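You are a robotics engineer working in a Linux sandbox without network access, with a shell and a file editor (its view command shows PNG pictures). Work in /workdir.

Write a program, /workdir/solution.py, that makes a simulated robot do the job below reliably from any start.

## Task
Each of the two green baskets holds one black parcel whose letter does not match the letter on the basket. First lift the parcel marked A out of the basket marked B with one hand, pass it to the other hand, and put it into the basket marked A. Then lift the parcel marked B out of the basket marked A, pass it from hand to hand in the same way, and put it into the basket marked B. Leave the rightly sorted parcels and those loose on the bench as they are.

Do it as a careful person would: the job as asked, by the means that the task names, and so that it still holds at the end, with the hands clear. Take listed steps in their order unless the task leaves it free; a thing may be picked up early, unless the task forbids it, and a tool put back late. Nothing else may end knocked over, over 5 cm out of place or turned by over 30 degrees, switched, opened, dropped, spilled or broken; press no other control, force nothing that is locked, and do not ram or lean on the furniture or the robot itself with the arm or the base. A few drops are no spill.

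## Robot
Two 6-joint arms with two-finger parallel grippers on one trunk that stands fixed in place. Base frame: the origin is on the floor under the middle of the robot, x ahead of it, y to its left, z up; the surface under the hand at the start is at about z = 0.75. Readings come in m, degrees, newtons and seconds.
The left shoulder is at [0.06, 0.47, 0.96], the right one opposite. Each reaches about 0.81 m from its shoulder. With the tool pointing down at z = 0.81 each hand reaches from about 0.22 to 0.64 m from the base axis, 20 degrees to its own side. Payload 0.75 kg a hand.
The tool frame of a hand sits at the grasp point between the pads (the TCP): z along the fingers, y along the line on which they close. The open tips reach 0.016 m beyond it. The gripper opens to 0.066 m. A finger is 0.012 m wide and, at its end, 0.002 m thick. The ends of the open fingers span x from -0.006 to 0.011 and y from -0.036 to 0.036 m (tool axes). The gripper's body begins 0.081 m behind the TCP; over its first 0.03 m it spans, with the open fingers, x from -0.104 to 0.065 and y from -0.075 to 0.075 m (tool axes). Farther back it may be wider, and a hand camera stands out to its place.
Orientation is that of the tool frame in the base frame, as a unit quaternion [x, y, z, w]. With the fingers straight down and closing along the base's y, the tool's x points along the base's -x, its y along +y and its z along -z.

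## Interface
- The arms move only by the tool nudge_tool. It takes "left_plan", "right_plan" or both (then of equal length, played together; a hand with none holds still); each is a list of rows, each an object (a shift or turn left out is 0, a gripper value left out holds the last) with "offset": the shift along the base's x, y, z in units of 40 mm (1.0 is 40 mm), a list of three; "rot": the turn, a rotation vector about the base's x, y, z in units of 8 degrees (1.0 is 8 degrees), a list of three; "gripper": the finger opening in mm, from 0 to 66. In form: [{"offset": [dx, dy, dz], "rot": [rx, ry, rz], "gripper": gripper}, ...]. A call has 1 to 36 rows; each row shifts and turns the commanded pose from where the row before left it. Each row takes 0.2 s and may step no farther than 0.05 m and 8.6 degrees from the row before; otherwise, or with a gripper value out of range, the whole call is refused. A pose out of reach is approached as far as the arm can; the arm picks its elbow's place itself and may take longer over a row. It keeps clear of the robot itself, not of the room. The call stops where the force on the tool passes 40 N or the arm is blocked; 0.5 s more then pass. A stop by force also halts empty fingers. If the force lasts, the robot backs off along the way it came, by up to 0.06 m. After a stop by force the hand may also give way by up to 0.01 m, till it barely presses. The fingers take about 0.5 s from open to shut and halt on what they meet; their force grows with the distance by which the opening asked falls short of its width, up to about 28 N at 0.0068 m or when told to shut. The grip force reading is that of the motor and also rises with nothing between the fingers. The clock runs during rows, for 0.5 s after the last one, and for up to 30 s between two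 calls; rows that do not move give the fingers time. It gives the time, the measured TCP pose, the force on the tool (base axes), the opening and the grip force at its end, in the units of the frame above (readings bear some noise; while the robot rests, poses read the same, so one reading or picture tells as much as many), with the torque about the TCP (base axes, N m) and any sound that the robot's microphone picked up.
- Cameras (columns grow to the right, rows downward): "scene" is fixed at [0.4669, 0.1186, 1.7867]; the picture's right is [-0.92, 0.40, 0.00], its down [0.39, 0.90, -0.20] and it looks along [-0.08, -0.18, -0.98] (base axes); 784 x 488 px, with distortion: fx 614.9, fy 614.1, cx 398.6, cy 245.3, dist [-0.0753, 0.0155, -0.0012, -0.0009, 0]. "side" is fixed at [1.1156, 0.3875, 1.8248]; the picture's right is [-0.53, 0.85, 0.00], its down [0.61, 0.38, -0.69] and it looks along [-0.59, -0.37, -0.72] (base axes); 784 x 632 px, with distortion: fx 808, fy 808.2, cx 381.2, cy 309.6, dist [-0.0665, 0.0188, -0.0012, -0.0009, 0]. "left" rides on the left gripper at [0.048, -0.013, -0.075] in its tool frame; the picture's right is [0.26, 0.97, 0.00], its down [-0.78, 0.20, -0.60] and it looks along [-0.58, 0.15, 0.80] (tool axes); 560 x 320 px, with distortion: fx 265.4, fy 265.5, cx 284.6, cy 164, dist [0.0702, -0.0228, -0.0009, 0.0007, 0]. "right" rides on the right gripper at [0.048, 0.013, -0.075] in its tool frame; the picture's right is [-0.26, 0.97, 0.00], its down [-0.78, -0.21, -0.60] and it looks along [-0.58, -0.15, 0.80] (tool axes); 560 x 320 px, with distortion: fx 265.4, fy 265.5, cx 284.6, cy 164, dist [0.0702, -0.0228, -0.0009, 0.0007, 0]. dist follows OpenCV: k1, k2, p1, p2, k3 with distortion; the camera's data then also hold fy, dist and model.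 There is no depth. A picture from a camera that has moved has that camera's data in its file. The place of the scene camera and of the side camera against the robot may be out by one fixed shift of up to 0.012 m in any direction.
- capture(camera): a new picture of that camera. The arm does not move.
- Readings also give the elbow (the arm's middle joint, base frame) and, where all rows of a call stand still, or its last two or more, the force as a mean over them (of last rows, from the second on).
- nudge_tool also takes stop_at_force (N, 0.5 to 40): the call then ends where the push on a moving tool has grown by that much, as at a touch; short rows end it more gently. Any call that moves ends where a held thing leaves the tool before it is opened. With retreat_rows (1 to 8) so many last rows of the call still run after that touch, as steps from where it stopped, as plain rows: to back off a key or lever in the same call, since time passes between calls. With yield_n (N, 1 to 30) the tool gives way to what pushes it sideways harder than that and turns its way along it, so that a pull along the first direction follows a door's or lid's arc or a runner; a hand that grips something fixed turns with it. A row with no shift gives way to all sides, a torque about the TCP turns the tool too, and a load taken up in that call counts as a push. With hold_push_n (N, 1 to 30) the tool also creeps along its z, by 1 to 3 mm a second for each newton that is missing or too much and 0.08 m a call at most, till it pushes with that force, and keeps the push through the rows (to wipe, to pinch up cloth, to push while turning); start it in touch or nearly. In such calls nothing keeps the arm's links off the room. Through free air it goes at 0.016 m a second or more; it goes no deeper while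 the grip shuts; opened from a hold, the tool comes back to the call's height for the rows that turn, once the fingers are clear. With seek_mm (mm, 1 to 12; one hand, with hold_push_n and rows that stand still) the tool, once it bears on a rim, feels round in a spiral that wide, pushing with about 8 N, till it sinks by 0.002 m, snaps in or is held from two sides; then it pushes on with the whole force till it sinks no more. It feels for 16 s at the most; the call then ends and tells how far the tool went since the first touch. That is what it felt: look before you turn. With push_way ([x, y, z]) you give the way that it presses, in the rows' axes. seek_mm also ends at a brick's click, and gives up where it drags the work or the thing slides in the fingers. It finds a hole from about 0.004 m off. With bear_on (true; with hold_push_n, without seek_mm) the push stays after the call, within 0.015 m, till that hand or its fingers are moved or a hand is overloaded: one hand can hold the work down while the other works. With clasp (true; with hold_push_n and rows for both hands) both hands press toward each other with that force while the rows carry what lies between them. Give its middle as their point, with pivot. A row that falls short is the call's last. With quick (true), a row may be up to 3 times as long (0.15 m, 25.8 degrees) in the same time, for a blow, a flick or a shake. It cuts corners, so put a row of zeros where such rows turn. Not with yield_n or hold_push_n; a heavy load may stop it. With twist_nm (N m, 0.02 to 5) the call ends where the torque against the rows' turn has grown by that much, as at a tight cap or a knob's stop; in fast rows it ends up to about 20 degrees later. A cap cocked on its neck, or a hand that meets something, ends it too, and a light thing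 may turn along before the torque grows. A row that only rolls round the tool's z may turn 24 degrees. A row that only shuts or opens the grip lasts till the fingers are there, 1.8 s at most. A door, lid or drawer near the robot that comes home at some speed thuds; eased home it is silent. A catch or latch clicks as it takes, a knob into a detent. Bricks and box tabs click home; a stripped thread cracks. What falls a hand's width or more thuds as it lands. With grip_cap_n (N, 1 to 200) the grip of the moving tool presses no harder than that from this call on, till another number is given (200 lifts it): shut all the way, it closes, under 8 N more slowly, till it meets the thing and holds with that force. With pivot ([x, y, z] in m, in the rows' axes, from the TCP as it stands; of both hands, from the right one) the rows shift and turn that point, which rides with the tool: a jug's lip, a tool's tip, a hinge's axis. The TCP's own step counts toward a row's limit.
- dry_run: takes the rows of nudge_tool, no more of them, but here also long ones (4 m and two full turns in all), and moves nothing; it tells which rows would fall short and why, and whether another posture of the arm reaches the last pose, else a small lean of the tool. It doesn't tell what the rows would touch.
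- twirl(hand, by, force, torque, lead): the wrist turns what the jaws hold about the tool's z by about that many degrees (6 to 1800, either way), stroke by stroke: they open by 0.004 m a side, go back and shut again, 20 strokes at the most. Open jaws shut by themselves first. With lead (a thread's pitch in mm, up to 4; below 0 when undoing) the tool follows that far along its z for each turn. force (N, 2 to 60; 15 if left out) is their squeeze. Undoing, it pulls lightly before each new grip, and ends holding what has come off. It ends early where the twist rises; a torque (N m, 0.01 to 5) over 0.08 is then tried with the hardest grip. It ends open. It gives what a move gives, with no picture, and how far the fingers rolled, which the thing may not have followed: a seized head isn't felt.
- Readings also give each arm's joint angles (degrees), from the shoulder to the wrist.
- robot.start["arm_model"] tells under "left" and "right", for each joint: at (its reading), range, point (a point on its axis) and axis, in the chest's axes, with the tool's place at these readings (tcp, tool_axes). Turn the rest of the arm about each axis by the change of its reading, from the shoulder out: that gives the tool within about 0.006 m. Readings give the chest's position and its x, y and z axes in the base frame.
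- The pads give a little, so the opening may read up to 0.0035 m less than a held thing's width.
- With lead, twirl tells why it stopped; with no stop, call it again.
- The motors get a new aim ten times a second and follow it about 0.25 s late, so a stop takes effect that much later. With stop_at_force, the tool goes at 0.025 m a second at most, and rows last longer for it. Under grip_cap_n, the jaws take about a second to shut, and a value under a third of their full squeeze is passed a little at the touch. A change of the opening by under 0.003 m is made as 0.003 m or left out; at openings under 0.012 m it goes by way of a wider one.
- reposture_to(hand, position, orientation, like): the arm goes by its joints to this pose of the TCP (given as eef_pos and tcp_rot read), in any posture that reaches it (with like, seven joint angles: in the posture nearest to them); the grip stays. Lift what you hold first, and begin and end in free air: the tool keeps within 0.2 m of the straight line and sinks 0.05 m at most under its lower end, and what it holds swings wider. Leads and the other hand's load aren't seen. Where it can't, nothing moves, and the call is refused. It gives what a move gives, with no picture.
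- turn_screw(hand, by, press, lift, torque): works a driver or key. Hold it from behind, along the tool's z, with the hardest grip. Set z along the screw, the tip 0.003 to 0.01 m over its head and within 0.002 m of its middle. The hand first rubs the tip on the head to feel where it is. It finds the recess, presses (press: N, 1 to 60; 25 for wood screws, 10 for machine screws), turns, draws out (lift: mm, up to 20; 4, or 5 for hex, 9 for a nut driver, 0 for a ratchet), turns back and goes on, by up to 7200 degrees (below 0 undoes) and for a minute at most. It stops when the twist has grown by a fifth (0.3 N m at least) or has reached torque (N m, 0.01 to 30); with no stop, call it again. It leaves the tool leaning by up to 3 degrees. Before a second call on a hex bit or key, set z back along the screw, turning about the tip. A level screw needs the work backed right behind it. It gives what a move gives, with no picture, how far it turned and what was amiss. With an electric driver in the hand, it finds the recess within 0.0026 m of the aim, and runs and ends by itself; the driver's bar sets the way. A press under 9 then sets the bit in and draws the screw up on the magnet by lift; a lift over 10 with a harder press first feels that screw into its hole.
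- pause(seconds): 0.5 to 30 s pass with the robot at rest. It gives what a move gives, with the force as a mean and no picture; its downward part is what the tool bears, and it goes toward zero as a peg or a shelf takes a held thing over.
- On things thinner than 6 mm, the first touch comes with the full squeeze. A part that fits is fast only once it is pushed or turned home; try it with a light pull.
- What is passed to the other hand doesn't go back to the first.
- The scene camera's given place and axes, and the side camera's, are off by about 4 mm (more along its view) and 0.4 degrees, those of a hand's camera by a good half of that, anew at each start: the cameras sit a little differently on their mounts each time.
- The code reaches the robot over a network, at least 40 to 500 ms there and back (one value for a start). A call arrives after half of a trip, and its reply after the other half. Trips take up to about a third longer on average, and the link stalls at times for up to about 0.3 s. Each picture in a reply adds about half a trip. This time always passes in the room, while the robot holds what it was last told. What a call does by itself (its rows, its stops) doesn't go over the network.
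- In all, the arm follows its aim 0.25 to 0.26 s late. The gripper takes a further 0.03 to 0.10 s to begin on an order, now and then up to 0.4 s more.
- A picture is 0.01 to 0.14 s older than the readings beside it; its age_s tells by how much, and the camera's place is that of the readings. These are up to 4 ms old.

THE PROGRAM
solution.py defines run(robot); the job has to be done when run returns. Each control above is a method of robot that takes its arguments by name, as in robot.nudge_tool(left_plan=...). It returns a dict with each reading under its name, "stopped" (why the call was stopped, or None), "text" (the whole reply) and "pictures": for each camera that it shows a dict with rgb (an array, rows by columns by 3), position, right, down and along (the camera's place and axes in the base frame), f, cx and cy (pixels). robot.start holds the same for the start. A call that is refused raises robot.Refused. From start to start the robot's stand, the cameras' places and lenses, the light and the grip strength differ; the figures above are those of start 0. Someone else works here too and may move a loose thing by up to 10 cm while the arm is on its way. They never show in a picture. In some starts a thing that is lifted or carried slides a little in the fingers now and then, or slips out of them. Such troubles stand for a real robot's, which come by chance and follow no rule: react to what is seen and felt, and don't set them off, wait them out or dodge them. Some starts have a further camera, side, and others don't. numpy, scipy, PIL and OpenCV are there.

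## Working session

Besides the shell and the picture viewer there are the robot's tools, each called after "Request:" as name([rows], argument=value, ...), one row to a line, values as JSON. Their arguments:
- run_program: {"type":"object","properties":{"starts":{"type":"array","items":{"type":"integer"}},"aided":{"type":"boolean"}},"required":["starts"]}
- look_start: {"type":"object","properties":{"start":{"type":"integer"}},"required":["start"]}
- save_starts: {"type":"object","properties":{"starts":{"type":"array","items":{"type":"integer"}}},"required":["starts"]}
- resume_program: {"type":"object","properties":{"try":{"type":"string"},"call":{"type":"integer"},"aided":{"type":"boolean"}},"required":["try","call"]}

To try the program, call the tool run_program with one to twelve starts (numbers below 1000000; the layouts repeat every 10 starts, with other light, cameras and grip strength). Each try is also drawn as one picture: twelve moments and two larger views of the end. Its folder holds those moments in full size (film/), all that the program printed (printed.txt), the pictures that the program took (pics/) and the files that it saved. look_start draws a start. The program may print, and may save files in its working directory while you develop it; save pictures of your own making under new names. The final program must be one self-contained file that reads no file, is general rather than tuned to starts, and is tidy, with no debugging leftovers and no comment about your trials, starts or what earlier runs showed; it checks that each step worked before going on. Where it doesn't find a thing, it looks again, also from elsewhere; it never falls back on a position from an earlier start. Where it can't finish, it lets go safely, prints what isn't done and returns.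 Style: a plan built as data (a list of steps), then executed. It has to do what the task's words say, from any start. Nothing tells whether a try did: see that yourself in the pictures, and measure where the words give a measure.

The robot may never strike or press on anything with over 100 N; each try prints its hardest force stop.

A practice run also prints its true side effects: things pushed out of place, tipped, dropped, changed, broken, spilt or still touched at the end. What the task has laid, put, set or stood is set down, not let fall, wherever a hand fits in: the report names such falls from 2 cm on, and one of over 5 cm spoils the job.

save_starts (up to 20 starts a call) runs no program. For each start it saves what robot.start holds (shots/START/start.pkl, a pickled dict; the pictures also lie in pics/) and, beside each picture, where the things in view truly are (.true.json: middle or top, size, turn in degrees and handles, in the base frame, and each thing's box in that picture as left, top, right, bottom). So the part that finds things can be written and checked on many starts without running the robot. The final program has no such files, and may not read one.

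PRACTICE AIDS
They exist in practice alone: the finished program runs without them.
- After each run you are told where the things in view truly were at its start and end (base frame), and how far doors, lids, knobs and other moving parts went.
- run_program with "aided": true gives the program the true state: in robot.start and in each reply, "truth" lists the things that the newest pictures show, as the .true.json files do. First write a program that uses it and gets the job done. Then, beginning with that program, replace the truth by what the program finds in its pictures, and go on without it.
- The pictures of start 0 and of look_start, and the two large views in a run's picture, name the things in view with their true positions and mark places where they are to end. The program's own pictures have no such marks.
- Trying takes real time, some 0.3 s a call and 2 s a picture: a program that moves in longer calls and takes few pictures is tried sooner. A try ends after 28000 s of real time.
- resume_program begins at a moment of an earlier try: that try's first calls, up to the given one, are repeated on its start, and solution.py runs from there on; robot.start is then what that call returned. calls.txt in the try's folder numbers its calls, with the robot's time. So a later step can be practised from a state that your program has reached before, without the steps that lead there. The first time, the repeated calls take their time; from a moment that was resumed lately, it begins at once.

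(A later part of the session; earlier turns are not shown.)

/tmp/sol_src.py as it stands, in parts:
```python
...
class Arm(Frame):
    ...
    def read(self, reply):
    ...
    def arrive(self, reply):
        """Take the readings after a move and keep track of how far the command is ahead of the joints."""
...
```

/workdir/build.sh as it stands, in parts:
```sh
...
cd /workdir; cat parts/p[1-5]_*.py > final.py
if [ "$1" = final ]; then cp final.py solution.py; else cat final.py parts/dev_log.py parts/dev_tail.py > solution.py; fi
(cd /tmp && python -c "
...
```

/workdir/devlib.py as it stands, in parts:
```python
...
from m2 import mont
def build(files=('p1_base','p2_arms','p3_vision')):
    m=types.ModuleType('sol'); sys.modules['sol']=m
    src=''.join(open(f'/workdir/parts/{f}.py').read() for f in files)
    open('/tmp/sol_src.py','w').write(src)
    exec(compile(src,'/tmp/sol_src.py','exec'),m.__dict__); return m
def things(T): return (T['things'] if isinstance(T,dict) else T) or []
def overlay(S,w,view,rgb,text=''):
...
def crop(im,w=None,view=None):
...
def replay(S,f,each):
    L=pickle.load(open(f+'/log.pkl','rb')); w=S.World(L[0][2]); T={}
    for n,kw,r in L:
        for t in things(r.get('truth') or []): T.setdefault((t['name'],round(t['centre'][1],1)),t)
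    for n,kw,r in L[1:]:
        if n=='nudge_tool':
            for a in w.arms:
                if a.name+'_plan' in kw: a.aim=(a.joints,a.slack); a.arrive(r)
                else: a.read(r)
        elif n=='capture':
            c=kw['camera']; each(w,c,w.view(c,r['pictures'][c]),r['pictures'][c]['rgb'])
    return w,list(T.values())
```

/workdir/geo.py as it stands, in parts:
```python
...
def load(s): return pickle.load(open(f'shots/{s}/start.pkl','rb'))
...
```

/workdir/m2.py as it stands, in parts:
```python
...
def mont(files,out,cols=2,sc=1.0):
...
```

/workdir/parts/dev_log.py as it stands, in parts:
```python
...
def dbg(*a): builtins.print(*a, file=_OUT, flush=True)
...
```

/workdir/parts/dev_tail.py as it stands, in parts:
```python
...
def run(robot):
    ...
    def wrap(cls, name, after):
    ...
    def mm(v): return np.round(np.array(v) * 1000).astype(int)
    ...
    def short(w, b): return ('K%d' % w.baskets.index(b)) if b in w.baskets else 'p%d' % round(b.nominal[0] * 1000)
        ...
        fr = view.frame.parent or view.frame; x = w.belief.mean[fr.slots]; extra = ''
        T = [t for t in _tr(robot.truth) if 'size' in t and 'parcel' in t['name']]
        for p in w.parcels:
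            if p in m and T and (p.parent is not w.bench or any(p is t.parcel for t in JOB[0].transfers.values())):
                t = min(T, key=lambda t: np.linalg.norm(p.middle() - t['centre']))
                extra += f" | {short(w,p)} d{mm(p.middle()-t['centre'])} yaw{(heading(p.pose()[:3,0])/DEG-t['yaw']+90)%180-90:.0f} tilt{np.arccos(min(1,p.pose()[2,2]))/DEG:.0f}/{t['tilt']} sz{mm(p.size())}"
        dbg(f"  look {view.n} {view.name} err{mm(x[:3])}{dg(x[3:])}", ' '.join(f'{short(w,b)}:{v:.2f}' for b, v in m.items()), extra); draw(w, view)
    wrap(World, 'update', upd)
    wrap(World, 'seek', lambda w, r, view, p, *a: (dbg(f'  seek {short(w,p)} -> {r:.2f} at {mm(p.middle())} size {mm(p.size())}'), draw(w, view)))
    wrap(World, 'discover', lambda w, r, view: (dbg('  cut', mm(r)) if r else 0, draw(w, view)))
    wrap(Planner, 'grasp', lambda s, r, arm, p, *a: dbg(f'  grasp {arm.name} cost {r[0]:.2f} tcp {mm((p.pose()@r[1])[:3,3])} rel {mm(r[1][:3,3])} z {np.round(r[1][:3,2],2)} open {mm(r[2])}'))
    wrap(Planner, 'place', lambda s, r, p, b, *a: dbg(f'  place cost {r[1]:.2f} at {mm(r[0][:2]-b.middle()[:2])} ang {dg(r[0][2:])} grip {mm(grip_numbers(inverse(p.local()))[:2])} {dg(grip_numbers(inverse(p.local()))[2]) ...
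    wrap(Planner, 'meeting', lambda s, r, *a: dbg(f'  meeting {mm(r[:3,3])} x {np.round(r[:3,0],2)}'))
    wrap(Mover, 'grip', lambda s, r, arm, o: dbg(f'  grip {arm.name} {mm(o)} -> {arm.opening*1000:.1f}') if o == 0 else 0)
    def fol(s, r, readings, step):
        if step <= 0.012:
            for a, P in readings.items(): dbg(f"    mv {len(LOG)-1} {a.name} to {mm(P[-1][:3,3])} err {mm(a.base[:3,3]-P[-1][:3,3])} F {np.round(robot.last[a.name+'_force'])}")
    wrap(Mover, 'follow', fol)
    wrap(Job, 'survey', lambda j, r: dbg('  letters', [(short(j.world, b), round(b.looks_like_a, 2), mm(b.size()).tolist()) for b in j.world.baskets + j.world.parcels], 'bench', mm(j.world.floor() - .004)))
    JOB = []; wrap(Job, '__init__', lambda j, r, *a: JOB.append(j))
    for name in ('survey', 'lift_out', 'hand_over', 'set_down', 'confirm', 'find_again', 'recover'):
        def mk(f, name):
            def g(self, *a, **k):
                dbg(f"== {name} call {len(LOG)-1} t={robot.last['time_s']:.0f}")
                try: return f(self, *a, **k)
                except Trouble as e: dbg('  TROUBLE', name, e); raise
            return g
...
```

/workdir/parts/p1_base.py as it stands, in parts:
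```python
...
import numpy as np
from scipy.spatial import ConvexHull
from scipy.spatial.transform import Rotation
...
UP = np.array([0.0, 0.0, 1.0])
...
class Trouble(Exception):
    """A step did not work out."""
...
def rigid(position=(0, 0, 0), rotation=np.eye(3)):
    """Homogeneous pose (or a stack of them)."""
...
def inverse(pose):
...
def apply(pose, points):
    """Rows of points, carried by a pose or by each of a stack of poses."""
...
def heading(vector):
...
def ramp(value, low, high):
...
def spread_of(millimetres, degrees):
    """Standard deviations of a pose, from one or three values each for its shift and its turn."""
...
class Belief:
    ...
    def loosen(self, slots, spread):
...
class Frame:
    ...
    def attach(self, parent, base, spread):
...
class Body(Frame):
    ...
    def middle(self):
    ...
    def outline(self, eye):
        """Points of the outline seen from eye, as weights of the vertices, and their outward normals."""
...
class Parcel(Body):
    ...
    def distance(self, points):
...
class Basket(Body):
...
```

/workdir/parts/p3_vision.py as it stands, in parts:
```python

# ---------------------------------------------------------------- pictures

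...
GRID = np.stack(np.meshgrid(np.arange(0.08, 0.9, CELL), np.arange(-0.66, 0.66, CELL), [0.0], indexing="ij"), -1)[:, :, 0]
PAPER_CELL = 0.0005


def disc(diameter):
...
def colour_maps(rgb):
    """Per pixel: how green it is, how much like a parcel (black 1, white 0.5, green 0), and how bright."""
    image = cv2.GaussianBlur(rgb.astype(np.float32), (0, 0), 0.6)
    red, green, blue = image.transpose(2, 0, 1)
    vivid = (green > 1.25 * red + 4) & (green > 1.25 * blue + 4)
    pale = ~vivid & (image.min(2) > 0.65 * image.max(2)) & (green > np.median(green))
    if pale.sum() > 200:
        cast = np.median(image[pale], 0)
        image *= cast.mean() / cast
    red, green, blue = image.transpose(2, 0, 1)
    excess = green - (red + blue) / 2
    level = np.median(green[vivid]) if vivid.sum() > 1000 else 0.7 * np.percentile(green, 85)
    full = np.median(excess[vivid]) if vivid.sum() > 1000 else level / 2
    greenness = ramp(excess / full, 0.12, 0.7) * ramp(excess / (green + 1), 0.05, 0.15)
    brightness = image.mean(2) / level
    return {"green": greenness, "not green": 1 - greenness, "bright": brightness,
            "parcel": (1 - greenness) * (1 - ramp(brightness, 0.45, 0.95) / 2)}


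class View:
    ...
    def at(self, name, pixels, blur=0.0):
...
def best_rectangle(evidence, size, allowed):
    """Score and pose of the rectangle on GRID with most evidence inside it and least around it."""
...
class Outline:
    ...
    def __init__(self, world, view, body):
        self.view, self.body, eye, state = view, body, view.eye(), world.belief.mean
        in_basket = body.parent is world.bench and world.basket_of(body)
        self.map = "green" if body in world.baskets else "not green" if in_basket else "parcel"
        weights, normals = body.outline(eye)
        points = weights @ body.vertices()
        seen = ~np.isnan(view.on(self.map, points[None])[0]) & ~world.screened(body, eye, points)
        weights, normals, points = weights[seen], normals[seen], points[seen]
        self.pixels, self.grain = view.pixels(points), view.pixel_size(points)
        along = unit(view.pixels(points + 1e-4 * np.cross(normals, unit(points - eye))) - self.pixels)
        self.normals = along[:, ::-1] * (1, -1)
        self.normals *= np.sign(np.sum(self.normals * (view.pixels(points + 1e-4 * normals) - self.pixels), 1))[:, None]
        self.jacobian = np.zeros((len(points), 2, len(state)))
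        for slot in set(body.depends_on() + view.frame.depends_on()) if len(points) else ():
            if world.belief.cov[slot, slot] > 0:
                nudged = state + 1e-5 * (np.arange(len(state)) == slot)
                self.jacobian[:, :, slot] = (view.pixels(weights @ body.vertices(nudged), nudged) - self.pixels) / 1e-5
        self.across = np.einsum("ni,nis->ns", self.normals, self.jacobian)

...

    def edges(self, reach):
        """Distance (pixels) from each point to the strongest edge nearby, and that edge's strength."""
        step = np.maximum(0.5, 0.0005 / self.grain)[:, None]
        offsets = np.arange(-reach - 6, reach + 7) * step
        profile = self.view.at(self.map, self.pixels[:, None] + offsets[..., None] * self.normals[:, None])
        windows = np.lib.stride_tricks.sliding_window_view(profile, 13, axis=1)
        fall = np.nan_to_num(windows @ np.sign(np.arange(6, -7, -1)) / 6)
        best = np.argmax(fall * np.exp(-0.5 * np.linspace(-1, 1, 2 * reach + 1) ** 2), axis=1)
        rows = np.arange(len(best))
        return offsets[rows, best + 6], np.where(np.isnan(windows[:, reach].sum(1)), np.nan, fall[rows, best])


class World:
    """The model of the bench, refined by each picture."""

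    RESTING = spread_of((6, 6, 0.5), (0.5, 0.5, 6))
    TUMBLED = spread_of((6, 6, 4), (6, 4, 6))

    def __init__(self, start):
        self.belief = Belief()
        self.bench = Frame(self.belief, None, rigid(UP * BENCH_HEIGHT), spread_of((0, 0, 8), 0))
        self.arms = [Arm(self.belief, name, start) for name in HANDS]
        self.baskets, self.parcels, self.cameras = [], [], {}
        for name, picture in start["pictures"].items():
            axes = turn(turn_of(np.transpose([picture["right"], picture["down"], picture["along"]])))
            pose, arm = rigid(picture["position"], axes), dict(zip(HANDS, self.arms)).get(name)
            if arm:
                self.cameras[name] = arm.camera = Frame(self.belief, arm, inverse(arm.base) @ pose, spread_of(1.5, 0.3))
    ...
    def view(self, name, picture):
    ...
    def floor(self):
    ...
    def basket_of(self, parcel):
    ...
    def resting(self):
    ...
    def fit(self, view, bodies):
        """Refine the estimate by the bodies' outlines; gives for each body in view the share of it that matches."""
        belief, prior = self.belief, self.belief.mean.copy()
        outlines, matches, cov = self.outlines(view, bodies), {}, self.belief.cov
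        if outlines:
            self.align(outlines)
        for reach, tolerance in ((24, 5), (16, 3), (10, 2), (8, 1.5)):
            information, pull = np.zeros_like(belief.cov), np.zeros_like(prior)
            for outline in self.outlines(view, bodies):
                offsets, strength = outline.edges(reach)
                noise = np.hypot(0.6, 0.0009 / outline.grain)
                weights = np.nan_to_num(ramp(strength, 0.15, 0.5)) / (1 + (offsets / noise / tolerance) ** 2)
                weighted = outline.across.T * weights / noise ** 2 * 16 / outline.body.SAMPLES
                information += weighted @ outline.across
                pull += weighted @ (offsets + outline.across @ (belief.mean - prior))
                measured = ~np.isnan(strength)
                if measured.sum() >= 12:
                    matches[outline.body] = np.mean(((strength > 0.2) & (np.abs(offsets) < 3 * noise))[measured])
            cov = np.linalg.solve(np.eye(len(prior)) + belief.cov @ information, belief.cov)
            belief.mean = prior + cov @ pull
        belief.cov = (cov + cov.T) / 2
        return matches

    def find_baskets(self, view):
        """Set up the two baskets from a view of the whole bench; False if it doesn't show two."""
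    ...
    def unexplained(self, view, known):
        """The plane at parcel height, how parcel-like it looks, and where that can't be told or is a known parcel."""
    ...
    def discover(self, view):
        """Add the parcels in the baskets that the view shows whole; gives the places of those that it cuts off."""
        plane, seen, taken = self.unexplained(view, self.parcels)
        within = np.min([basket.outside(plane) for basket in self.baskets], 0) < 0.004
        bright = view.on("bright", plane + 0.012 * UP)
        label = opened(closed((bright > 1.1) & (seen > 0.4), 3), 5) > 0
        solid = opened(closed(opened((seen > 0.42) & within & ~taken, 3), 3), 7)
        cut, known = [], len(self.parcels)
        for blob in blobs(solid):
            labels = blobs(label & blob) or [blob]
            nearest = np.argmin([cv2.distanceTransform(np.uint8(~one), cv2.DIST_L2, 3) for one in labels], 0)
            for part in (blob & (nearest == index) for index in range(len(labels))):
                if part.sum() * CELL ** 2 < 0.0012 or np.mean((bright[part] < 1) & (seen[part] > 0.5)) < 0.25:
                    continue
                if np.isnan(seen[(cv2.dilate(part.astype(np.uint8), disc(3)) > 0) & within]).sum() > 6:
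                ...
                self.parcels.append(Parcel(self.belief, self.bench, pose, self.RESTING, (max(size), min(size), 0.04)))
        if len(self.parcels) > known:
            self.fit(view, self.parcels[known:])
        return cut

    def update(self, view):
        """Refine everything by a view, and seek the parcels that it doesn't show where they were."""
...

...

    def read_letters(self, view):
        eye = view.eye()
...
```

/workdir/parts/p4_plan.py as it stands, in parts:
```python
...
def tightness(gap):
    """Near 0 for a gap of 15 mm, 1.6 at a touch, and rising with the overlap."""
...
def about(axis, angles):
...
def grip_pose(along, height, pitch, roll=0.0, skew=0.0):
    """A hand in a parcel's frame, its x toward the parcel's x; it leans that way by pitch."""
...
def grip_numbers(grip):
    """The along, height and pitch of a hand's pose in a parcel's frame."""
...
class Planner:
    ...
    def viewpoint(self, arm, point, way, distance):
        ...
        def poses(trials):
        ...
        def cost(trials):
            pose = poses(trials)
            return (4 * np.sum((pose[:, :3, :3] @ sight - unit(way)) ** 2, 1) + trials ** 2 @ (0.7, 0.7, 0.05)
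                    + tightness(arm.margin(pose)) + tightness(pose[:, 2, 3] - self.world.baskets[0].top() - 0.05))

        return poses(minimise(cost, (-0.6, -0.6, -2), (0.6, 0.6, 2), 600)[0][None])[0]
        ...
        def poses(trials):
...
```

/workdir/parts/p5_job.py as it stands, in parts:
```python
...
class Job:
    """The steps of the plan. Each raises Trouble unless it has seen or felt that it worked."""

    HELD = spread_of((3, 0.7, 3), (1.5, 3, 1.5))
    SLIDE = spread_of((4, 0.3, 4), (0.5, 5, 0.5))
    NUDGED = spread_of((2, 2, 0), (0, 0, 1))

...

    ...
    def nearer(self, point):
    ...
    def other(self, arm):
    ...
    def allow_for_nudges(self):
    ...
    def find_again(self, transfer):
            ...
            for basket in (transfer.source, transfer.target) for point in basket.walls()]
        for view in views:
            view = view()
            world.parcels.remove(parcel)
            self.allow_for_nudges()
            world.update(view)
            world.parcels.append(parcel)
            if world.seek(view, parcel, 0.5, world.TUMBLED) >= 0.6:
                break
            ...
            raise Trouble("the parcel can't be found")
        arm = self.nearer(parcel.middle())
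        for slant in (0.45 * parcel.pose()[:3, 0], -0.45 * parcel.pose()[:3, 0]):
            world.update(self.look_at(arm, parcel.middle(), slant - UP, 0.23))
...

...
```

View /workdir/view/a.png

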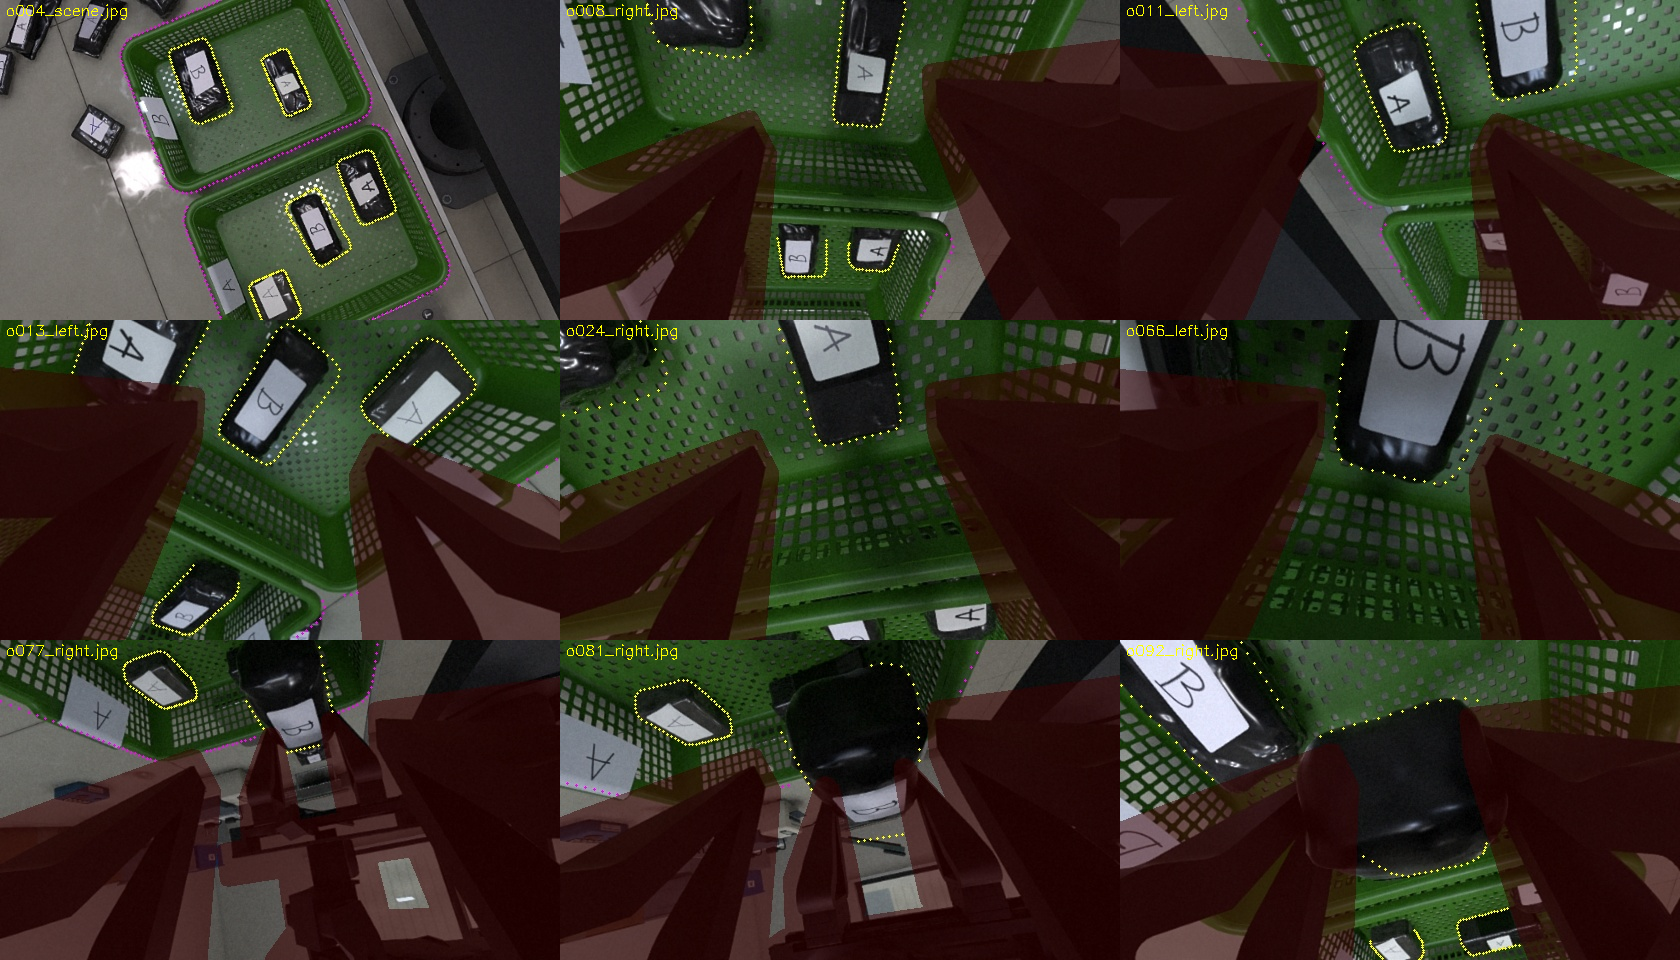

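```bash
cd /workdir && python - <<'E'
p=open('parts/p3_vision.py').read()
old=p[p.index("    def edges(self, reach):"):p.index("class World:")]
new='''    def edges(self, reach):
        """Distance (pixels) from each point to the strongest edge nearby, and that edge's strength."""
        step = np.maximum(0.5, 0.0005 / self.grain)[:, None]
        offsets = np.arange(-reach - 20, reach + 7) * step
        pixels = self.pixels[:, None] + offsets[..., None] * self.normals[:, None]
        profile = self.view.at(self.map, pixels)
        blank, profile = np.isnan(profile), np.nan_to_num(profile, nan=1.0)
        if self.map == "parcel":
            solid = grey_opening(1 - np.nan_to_num(self.view.at("green", pixels)), (1, HOLE_STEPS))
            profile = maximum_filter1d(np.minimum(profile, solid), 7, axis=1, origin=-3)
        windows = sliding_window_view(np.where(blank, np.nan, profile)[:, 14:], 13, axis=1)
        fall = windows @ np.sign(np.arange(6, -7, -1)) / 6
        best = np.argmax(np.nan_to_num(fall) * np.exp(-0.4 * np.linspace(-1, 1, 2 * reach + 1) ** 2), axis=1)
        rows = np.arange(len(best))
        return offsets[rows, best + 20], np.where(np.isnan(fall[:, reach]), np.nan, np.nan_to_num(fall[rows, best]))


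'''
p=p.replace(old,new)
p=p.replace('''        in_basket = body.parent is world.bench and world.basket_of(body)
        self.map = "green" if body in world.baskets else "not green" if in_basket else "parcel"
''','''        self.map = "green" if body in world.baskets else "parcel"
''').replace('''"not green": 1 - greenness, ''','')
p=p.replace("PAPER_CELL = 0.0005\n","PAPER_CELL = 0.0005\nHOLE_STEPS = 15\n")
p=p.replace('''    TUMBLED = spread_of((6, 6, 4), (6, 4, 6))
''','''    TUMBLED = spread_of((6, 6, 4), (6, 4, 6))
    SLID = spread_of((8, 1, 8), (1, 10, 1))
    MISJUDGED = (0.005, 0.005, 0.003, 0.001)
''')
p=p.replace('''                noise = np.hypot(0.6, 0.0009 / outline.grain)
                weights = np.nan_to_num(ramp(strength, 0.15, 0.5)) / (1 + (offsets / noise / tolerance) ** 2)
                weighted = outline.across.T * weights / noise ** 2 * 16 / outline.body.SAMPLES''','''                noise = np.hypot(0.7, 0.001 / outline.grain)
                weights = np.nan_to_num(ramp(strength, 0.2, 0.55)) / (1 + (offsets / noise / tolerance) ** 2)
                weighted = outline.across.T * weights / noise ** 2 * 12 / outline.body.SAMPLES''')
p=p.replace("if measured.sum() >= 12:","if measured.sum() >= 16:")
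p=p.replace('''        if len(self.parcels) > known:
            self.fit(view, self.parcels[known:])
''','''        for parcel in self.parcels[known:]:
            self.fit(view, [parcel])
''')
old=p[p.index("    def update(self, view):"):p.index("    def read_letters(self, view):")]
new='''    def memory(self):
        return (self.belief.mean.copy(), self.belief.cov.copy(),
                [(parcel, parcel.parent, parcel.base, parcel.nominal) for parcel in self.parcels])

    def recall(self, memory):
        self.belief.mean, self.belief.cov = memory[0].copy(), memory[1].copy()
        for parcel, *values in memory[2]:
            parcel.parent, parcel.base, parcel.nominal = values

    def update(self, view):
        """Refine everything by a view. A parcel that matches badly gets a second fit, as moved, slid or misjudged."""
        prior, bodies = self.memory(), self.baskets + self.parcels
        matches = self.fit(view, bodies)
        for parcel in [parcel for parcel in self.parcels if matches.get(parcel, 1) < 0.8]:
            fitted = self.memory()
            place = self.seek(view, parcel, 0.13, [parcel.size()]) if parcel.parent is self.bench else None
            self.recall(prior)
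            self.belief.loosen(parcel.shape_slots, self.MISJUDGED)
            if place:
                parcel.attach(self.bench, place[0], self.RESTING)
            else:
                self.belief.loosen(parcel.slots, self.RESTING if parcel.parent is self.bench else self.SLID)
            loosened, second = self.memory(), self.fit(view, bodies)
            if second.get(parcel, 0) > max(matches.get(parcel, 0) + 0.12, 0.6):
                prior, matches = loosened, second
            else:
                self.recall(fitted)
        return matches

    def seek(self, view, parcel, radius, sizes):
        """Pose and size, of the given ones, in which a parcel best fills a place that no other explains, or None."""
        plane, seen, taken = self.unexplained(view, [other for other in self.parcels if other is not parcel])
        outside = np.min([basket.outside(plane) for basket in self.baskets], 0)
        evidence = np.where(taken | (outside > 0.004), -0.1, np.minimum(seen, 0.6) / 0.6 - 0.4)
        allowed = (outside < -0.01) & (np.linalg.norm(plane - parcel.middle(), axis=-1) < radius)
        score, pose, size = max(((*best_rectangle(evidence, size, allowed), size) for size in sizes),
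                                key=lambda found: found[0] + 0.03 * (found[2][1] >= found[2][2]))
        return (rigid(UP * Basket.FLOOR) @ pose, size) if score > 0.2 else None

    def retrieve(self, view, parcel):
        """Seek a parcel that may lie anywhere in the baskets, on any of its long sides; False if it isn't seen."""
        self.parcels.remove(parcel)
        self.update(view)
        self.parcels.append(parcel)
        before, place = self.memory(), self.seek(view, parcel, 1.0, [parcel.size(), parcel.size()[[0, 2, 1]]])
        if place:
            parcel.attach(self.bench, place[0], self.TUMBLED)
            parcel.nominal = parcel.nominal + np.r_[place[1] - parcel.size(), 0]
            self.belief.loosen(parcel.shape_slots, (0, 0.002, 0.002, 0))
            if self.fit(view, [parcel]).get(parcel, 0) >= 0.6:
                return True
        self.recall(before)
        return False

'''
p=p.replace(old,new)
open('parts/p3_vision.py','w').write(p)
p=open('parts/p1_base.py').read()
p=p.replace("from scipy.spatial import","from numpy.lib.stride_tricks import sliding_window_view\nfrom scipy.ndimage import grey_opening, maximum_filter1d\nfrom scipy.spatial import")
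open('parts/p1_base.py','w').write(p)
p=open('parts/p5_job.py').read()
old=p[p.index("        for view in views:\n            view = view()"):p.index("        arm = self.nearer(parcel.middle())\n        for slant")]
p=p.replace(old,'''        self.allow_for_nudges()
        if not any(world.retrieve(view(), parcel) for view in views):
            raise Trouble("the parcel can't be found")
''')
p=p.replace("SLIDE = spread_of((4, 0.3, 4), (0.5, 5, 0.5))","SLIDE = spread_of((1.5, 0.2, 1.5), (0.3, 2, 0.3))")
open('parts/p5_job.py','w').write(p)
p=open('parts/p4_plan.py').read()
p=p.replace('''            pose = poses(trials)
            return (3 * tightness(giver''','''            pose = poses(trials)
            behind = apply(pose, np.array([(0.03, 0, -0.11)]))
            clutter = sum(tightness(other.distance(behind)[:, 0] / 3 - 0.01) for other in self.world.resting())
            return (0.05 * clutter + 3 * tightness(giver''')
open('parts/p4_plan.py','w').write(p)
p=open('parts/dev_tail.py').read()
p=p.replace("wrap(World, 'seek', lambda w, r, view, p, *a: (dbg(f'  seek {short(w,p)} -> {r:.2f} at","wrap(World, 'retrieve', lambda w, r, view, p, *a: (dbg(f'  retrieve {short(w,p)} -> {r} at")
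p=p.replace("[(short(j.world, b), round(b.looks_like_a, 2), mm(b.size()).tolist()) for b in j.world.baskets + j.world.parcels]","' '.join(f'{short(j.world, b)}:{b.looks_like_a:.2f}{mm(b.size()) if b in j.world.parcels else str()}' for b in j.world.baskets + j.world.parcels)")
open('parts/dev_tail.py','w').write(p)
E
cat > t_seq.py <<'E'
# vision-only replay of whole logged runs; -v prints each look, -o N,M draws those looks
from devlib import *
args=sys.argv[1:]; V='-v' in args; O=[]
if '-o' in args: i=args.index('-o'); O=[int(x) for x in args[i+1].split(',')]; del args[i:i+2]
S=build(('p1_base','p2_arms','p3_vision','p4_plan','p5_job')); mm=lambda v:np.round(np.array(v)*1000).astype(int)
ims=[]; ALL=[]
for f in [a for a in args if a[0]!='-']:
    L=pickle.load(open(f+'/log.pkl','rb')); w=S.World(L[0][2]); survey=True; lost=None; tg=[]; worst=[]; low=[]
    for i,(n,kw,r) in enumerate(L):
        if n=='nudge_tool':
            for a in w.arms:
                rows=kw.get(a.name+'_plan'); g=rows and rows[0].get('gripper')
                if rows and g is None: a.aim=(a.joints,a.slack); a.arrive(r)
                else: a.read(r)
                held=[p for p in w.parcels if p.parent is a]
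                if g is not None and w.parcels and survey:
                    survey=False; print(f,' '.join(f'{b.looks_like_a:.2f}{mm(b.size()) if b in w.parcels else ""}' for b in w.baskets+sorted(w.parcels,key=lambda p:p.middle()[0])),mm(w.floor()-.004))
                if g==0 and a.opening>0.02:
                    p=min(w.parcels,key=lambda p:np.linalg.norm(p.middle()-a.pose()[:3,3])); tg.append(p)
                    grip=S.inverse(p.pose())@a.pose(); grip=S.rigid(rotation=S.about(2,np.pi*(grip[0,0]<0)))@grip
                    p.attach(a,S.inverse(S.grip_pose(*S.grip_numbers(grip))),S.Job.HELD)
                elif held and (g or a.opening<0.012):
                    p=held[0]; m=p.middle(); h=S.heading(p.pose()[:3,0]); p.attach(w.bench,S.rigid((*m[:2],.004),S.about(2,h)),w.RESTING)
                    if not g: lost=p
        elif n=='capture':
            c=kw['camera']; v=w.view(c,r['pictures'][c]); m={}
            if not w.baskets: w.find_baskets(v)
            elif lost:
                ok=w.retrieve(v,lost); print('   retrieve',i,ok,mm(lost.middle()),mm(lost.size())); lost=None if ok else lost
            else:
                for p in w.parcels:
                    if p.parent in w.arms and c!='scene': w.belief.loosen(p.slots,S.Job.SLIDE)
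                m=w.update(v)
            if survey: w.discover(v); w.read_letters(v)
            T=[t for t in things(r.get('truth') or []) if 'size' in t and 'parcel' in t['name']]; ex=''
            for p in w.parcels:
                if p in m and T:
                    t=min(T,key=lambda t:np.linalg.norm(p.middle()-t['centre'])); d=p.middle()-t['centre']; tilt=np.degrees(np.arccos(min(1,p.pose()[2,2])))
                    if np.linalg.norm(d)<0.04:
                        if p.parent in w.arms: ex+=f" | held d{mm(d)} tilt{tilt:.0f}/{t['tilt']} sz{mm(p.size())}"; worst.append(round(tilt-min(t['tilt'],180-t['tilt'])))
                        ALL.append((m[p],*d,*((p.size()-t['size'])[1:]),p.parent in w.arms))
                    if m[p]<0.7: low.append((i,mm(p.size()[0]).item(),round(m[p].item(),2)))
            if V: print('  ',i,c,' '.join(f'{mm(b.size()[0])}:{x:.2f}' for b,x in m.items()),ex)
            if i in O: ims.append(crop(overlay(S,w,v,r['pictures'][c]['rgb'],f'{i} {c}'),w,v))
    print('    end sizes',*[mm(p.size()) for p in dict.fromkeys(tg)],'tilt errs',worst,'low',low)
A=np.array(ALL); print('match',A[:,0].mean().round(3),'mean d,dW,dH',mm(A[:,1:6].mean(0)),'sd',mm(A[:,1:6].std(0)))
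if ims: mont(ims,'view/a.png',3)
E
python t_seq.py runs/010_start0 runs/010_start1; python t_survey.py runs/009_start{1,9,12,19} | grep -v ' err ' | cut -c1-80 | grep -v basket
```

```text
runs/010_start0 -0.41 0.57 0.99[110  60  39] 0.86[106  46  33] -0.61[108  48  35] -0.49[126  68  36] 0.32[73 60 33] 756
    end sizes [108  46  34] [108  48  35] tilt errs [-2, -3, -2, -2, -2, -4, 2, 0, 5, 7, -6, -5] low [(81, 108, 0.7), (92, 74, 0.62)]
runs/010_start1 -0.73 0.48 0.74[107  57  45] 0.77[109  45  34] -0.62[106  48  40] -0.40[125  65  45] 0.57[72 58 34] 751
    end sizes [110  44  33] [106  48  35] tilt errs [3, 1, -1, -1, 0, 0, -1, 1, -1, 0, 10, -11, -3] low [(95, 106, 0.68)]
match 0.95 mean d,dW,dH [ 0  0  4 -3 -2] sd [5 3 3 3 5]
13 by 7 by 5  d[-6 -2 -1] yaw  0.1 size[124  65  45  10] A-0.11
11 by 7 by 5  d[-5 -3  0] yaw -1.2 size[108  58  46  11] A 0.20
11 by 5 by 4  d[-5 -3  1] yaw  0.0 size[105  44  43  10] A-0.31
11 by 5 by 3  d[-4  0  6] yaw  0.2 size[108  40  42   7] A 0.55
8 by 6 by 3 c d[-6 -5  3] yaw -1.5 size[74 59 30  9] A 0.00 
bench 0.7503222257237527
13 by 7 by 5  d[-4 -4 -4] yaw -0.0 size[126  68  43   9] A-0.36
11 by 5 by 3  d[-3 -2  4] yaw -0.0 size[109  42  42   7] A 0.61
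11 by 5 by 4  d[-2 -5  0] yaw  0.6 size[105  45  44  10] A-0.41
8 by 6 by 3 c d[-3 -7  0] yaw -1.5 size[74 59 29  9] A 0.55 
bench 0.7488114302284512
13 by 7 by 5  d[-4 -1 -1] yaw -0.1 size[127  66  43   9] A-0.37
11 by 7 by 5  d[-6 -4 -5] yaw -0.4 size[109  61  35  11] A 0.27
11 by 5 by 4  d[-4 -4  1] yaw  0.5 size[107  46  41  10] A-0.53
11 by 5 by 3  d[-3 -2  7] yaw  0.7 size[106  41  42   8] A 0.77
8 by 6 by 3 c d[-5 -4  4] yaw -1.8 size[75 61 30 10] A 0.56 
bench 0.751875193424172
13 by 7 by 5  d[ 7 -9 -2] yaw  0.3 size[126  66  44  11] A-0.23
11 by 7 by 5  d[ 4 -9 -4] yaw  1.4 size[108  60  40   9] A 0.17
11 by 5 by 3  d[ 7 -7  4] yaw  1.7 size[109  43  40   8] A 0.54
11 by 5 by 4  d[ 5 -8 -1] yaw  1.2 size[108  46  41  11] A-0.54
8 by 6 by 3 c d[ 3 -8  2] yaw -1.4 size[75 61 30  9] A 0.62 
bench 0.7495633808397726
```

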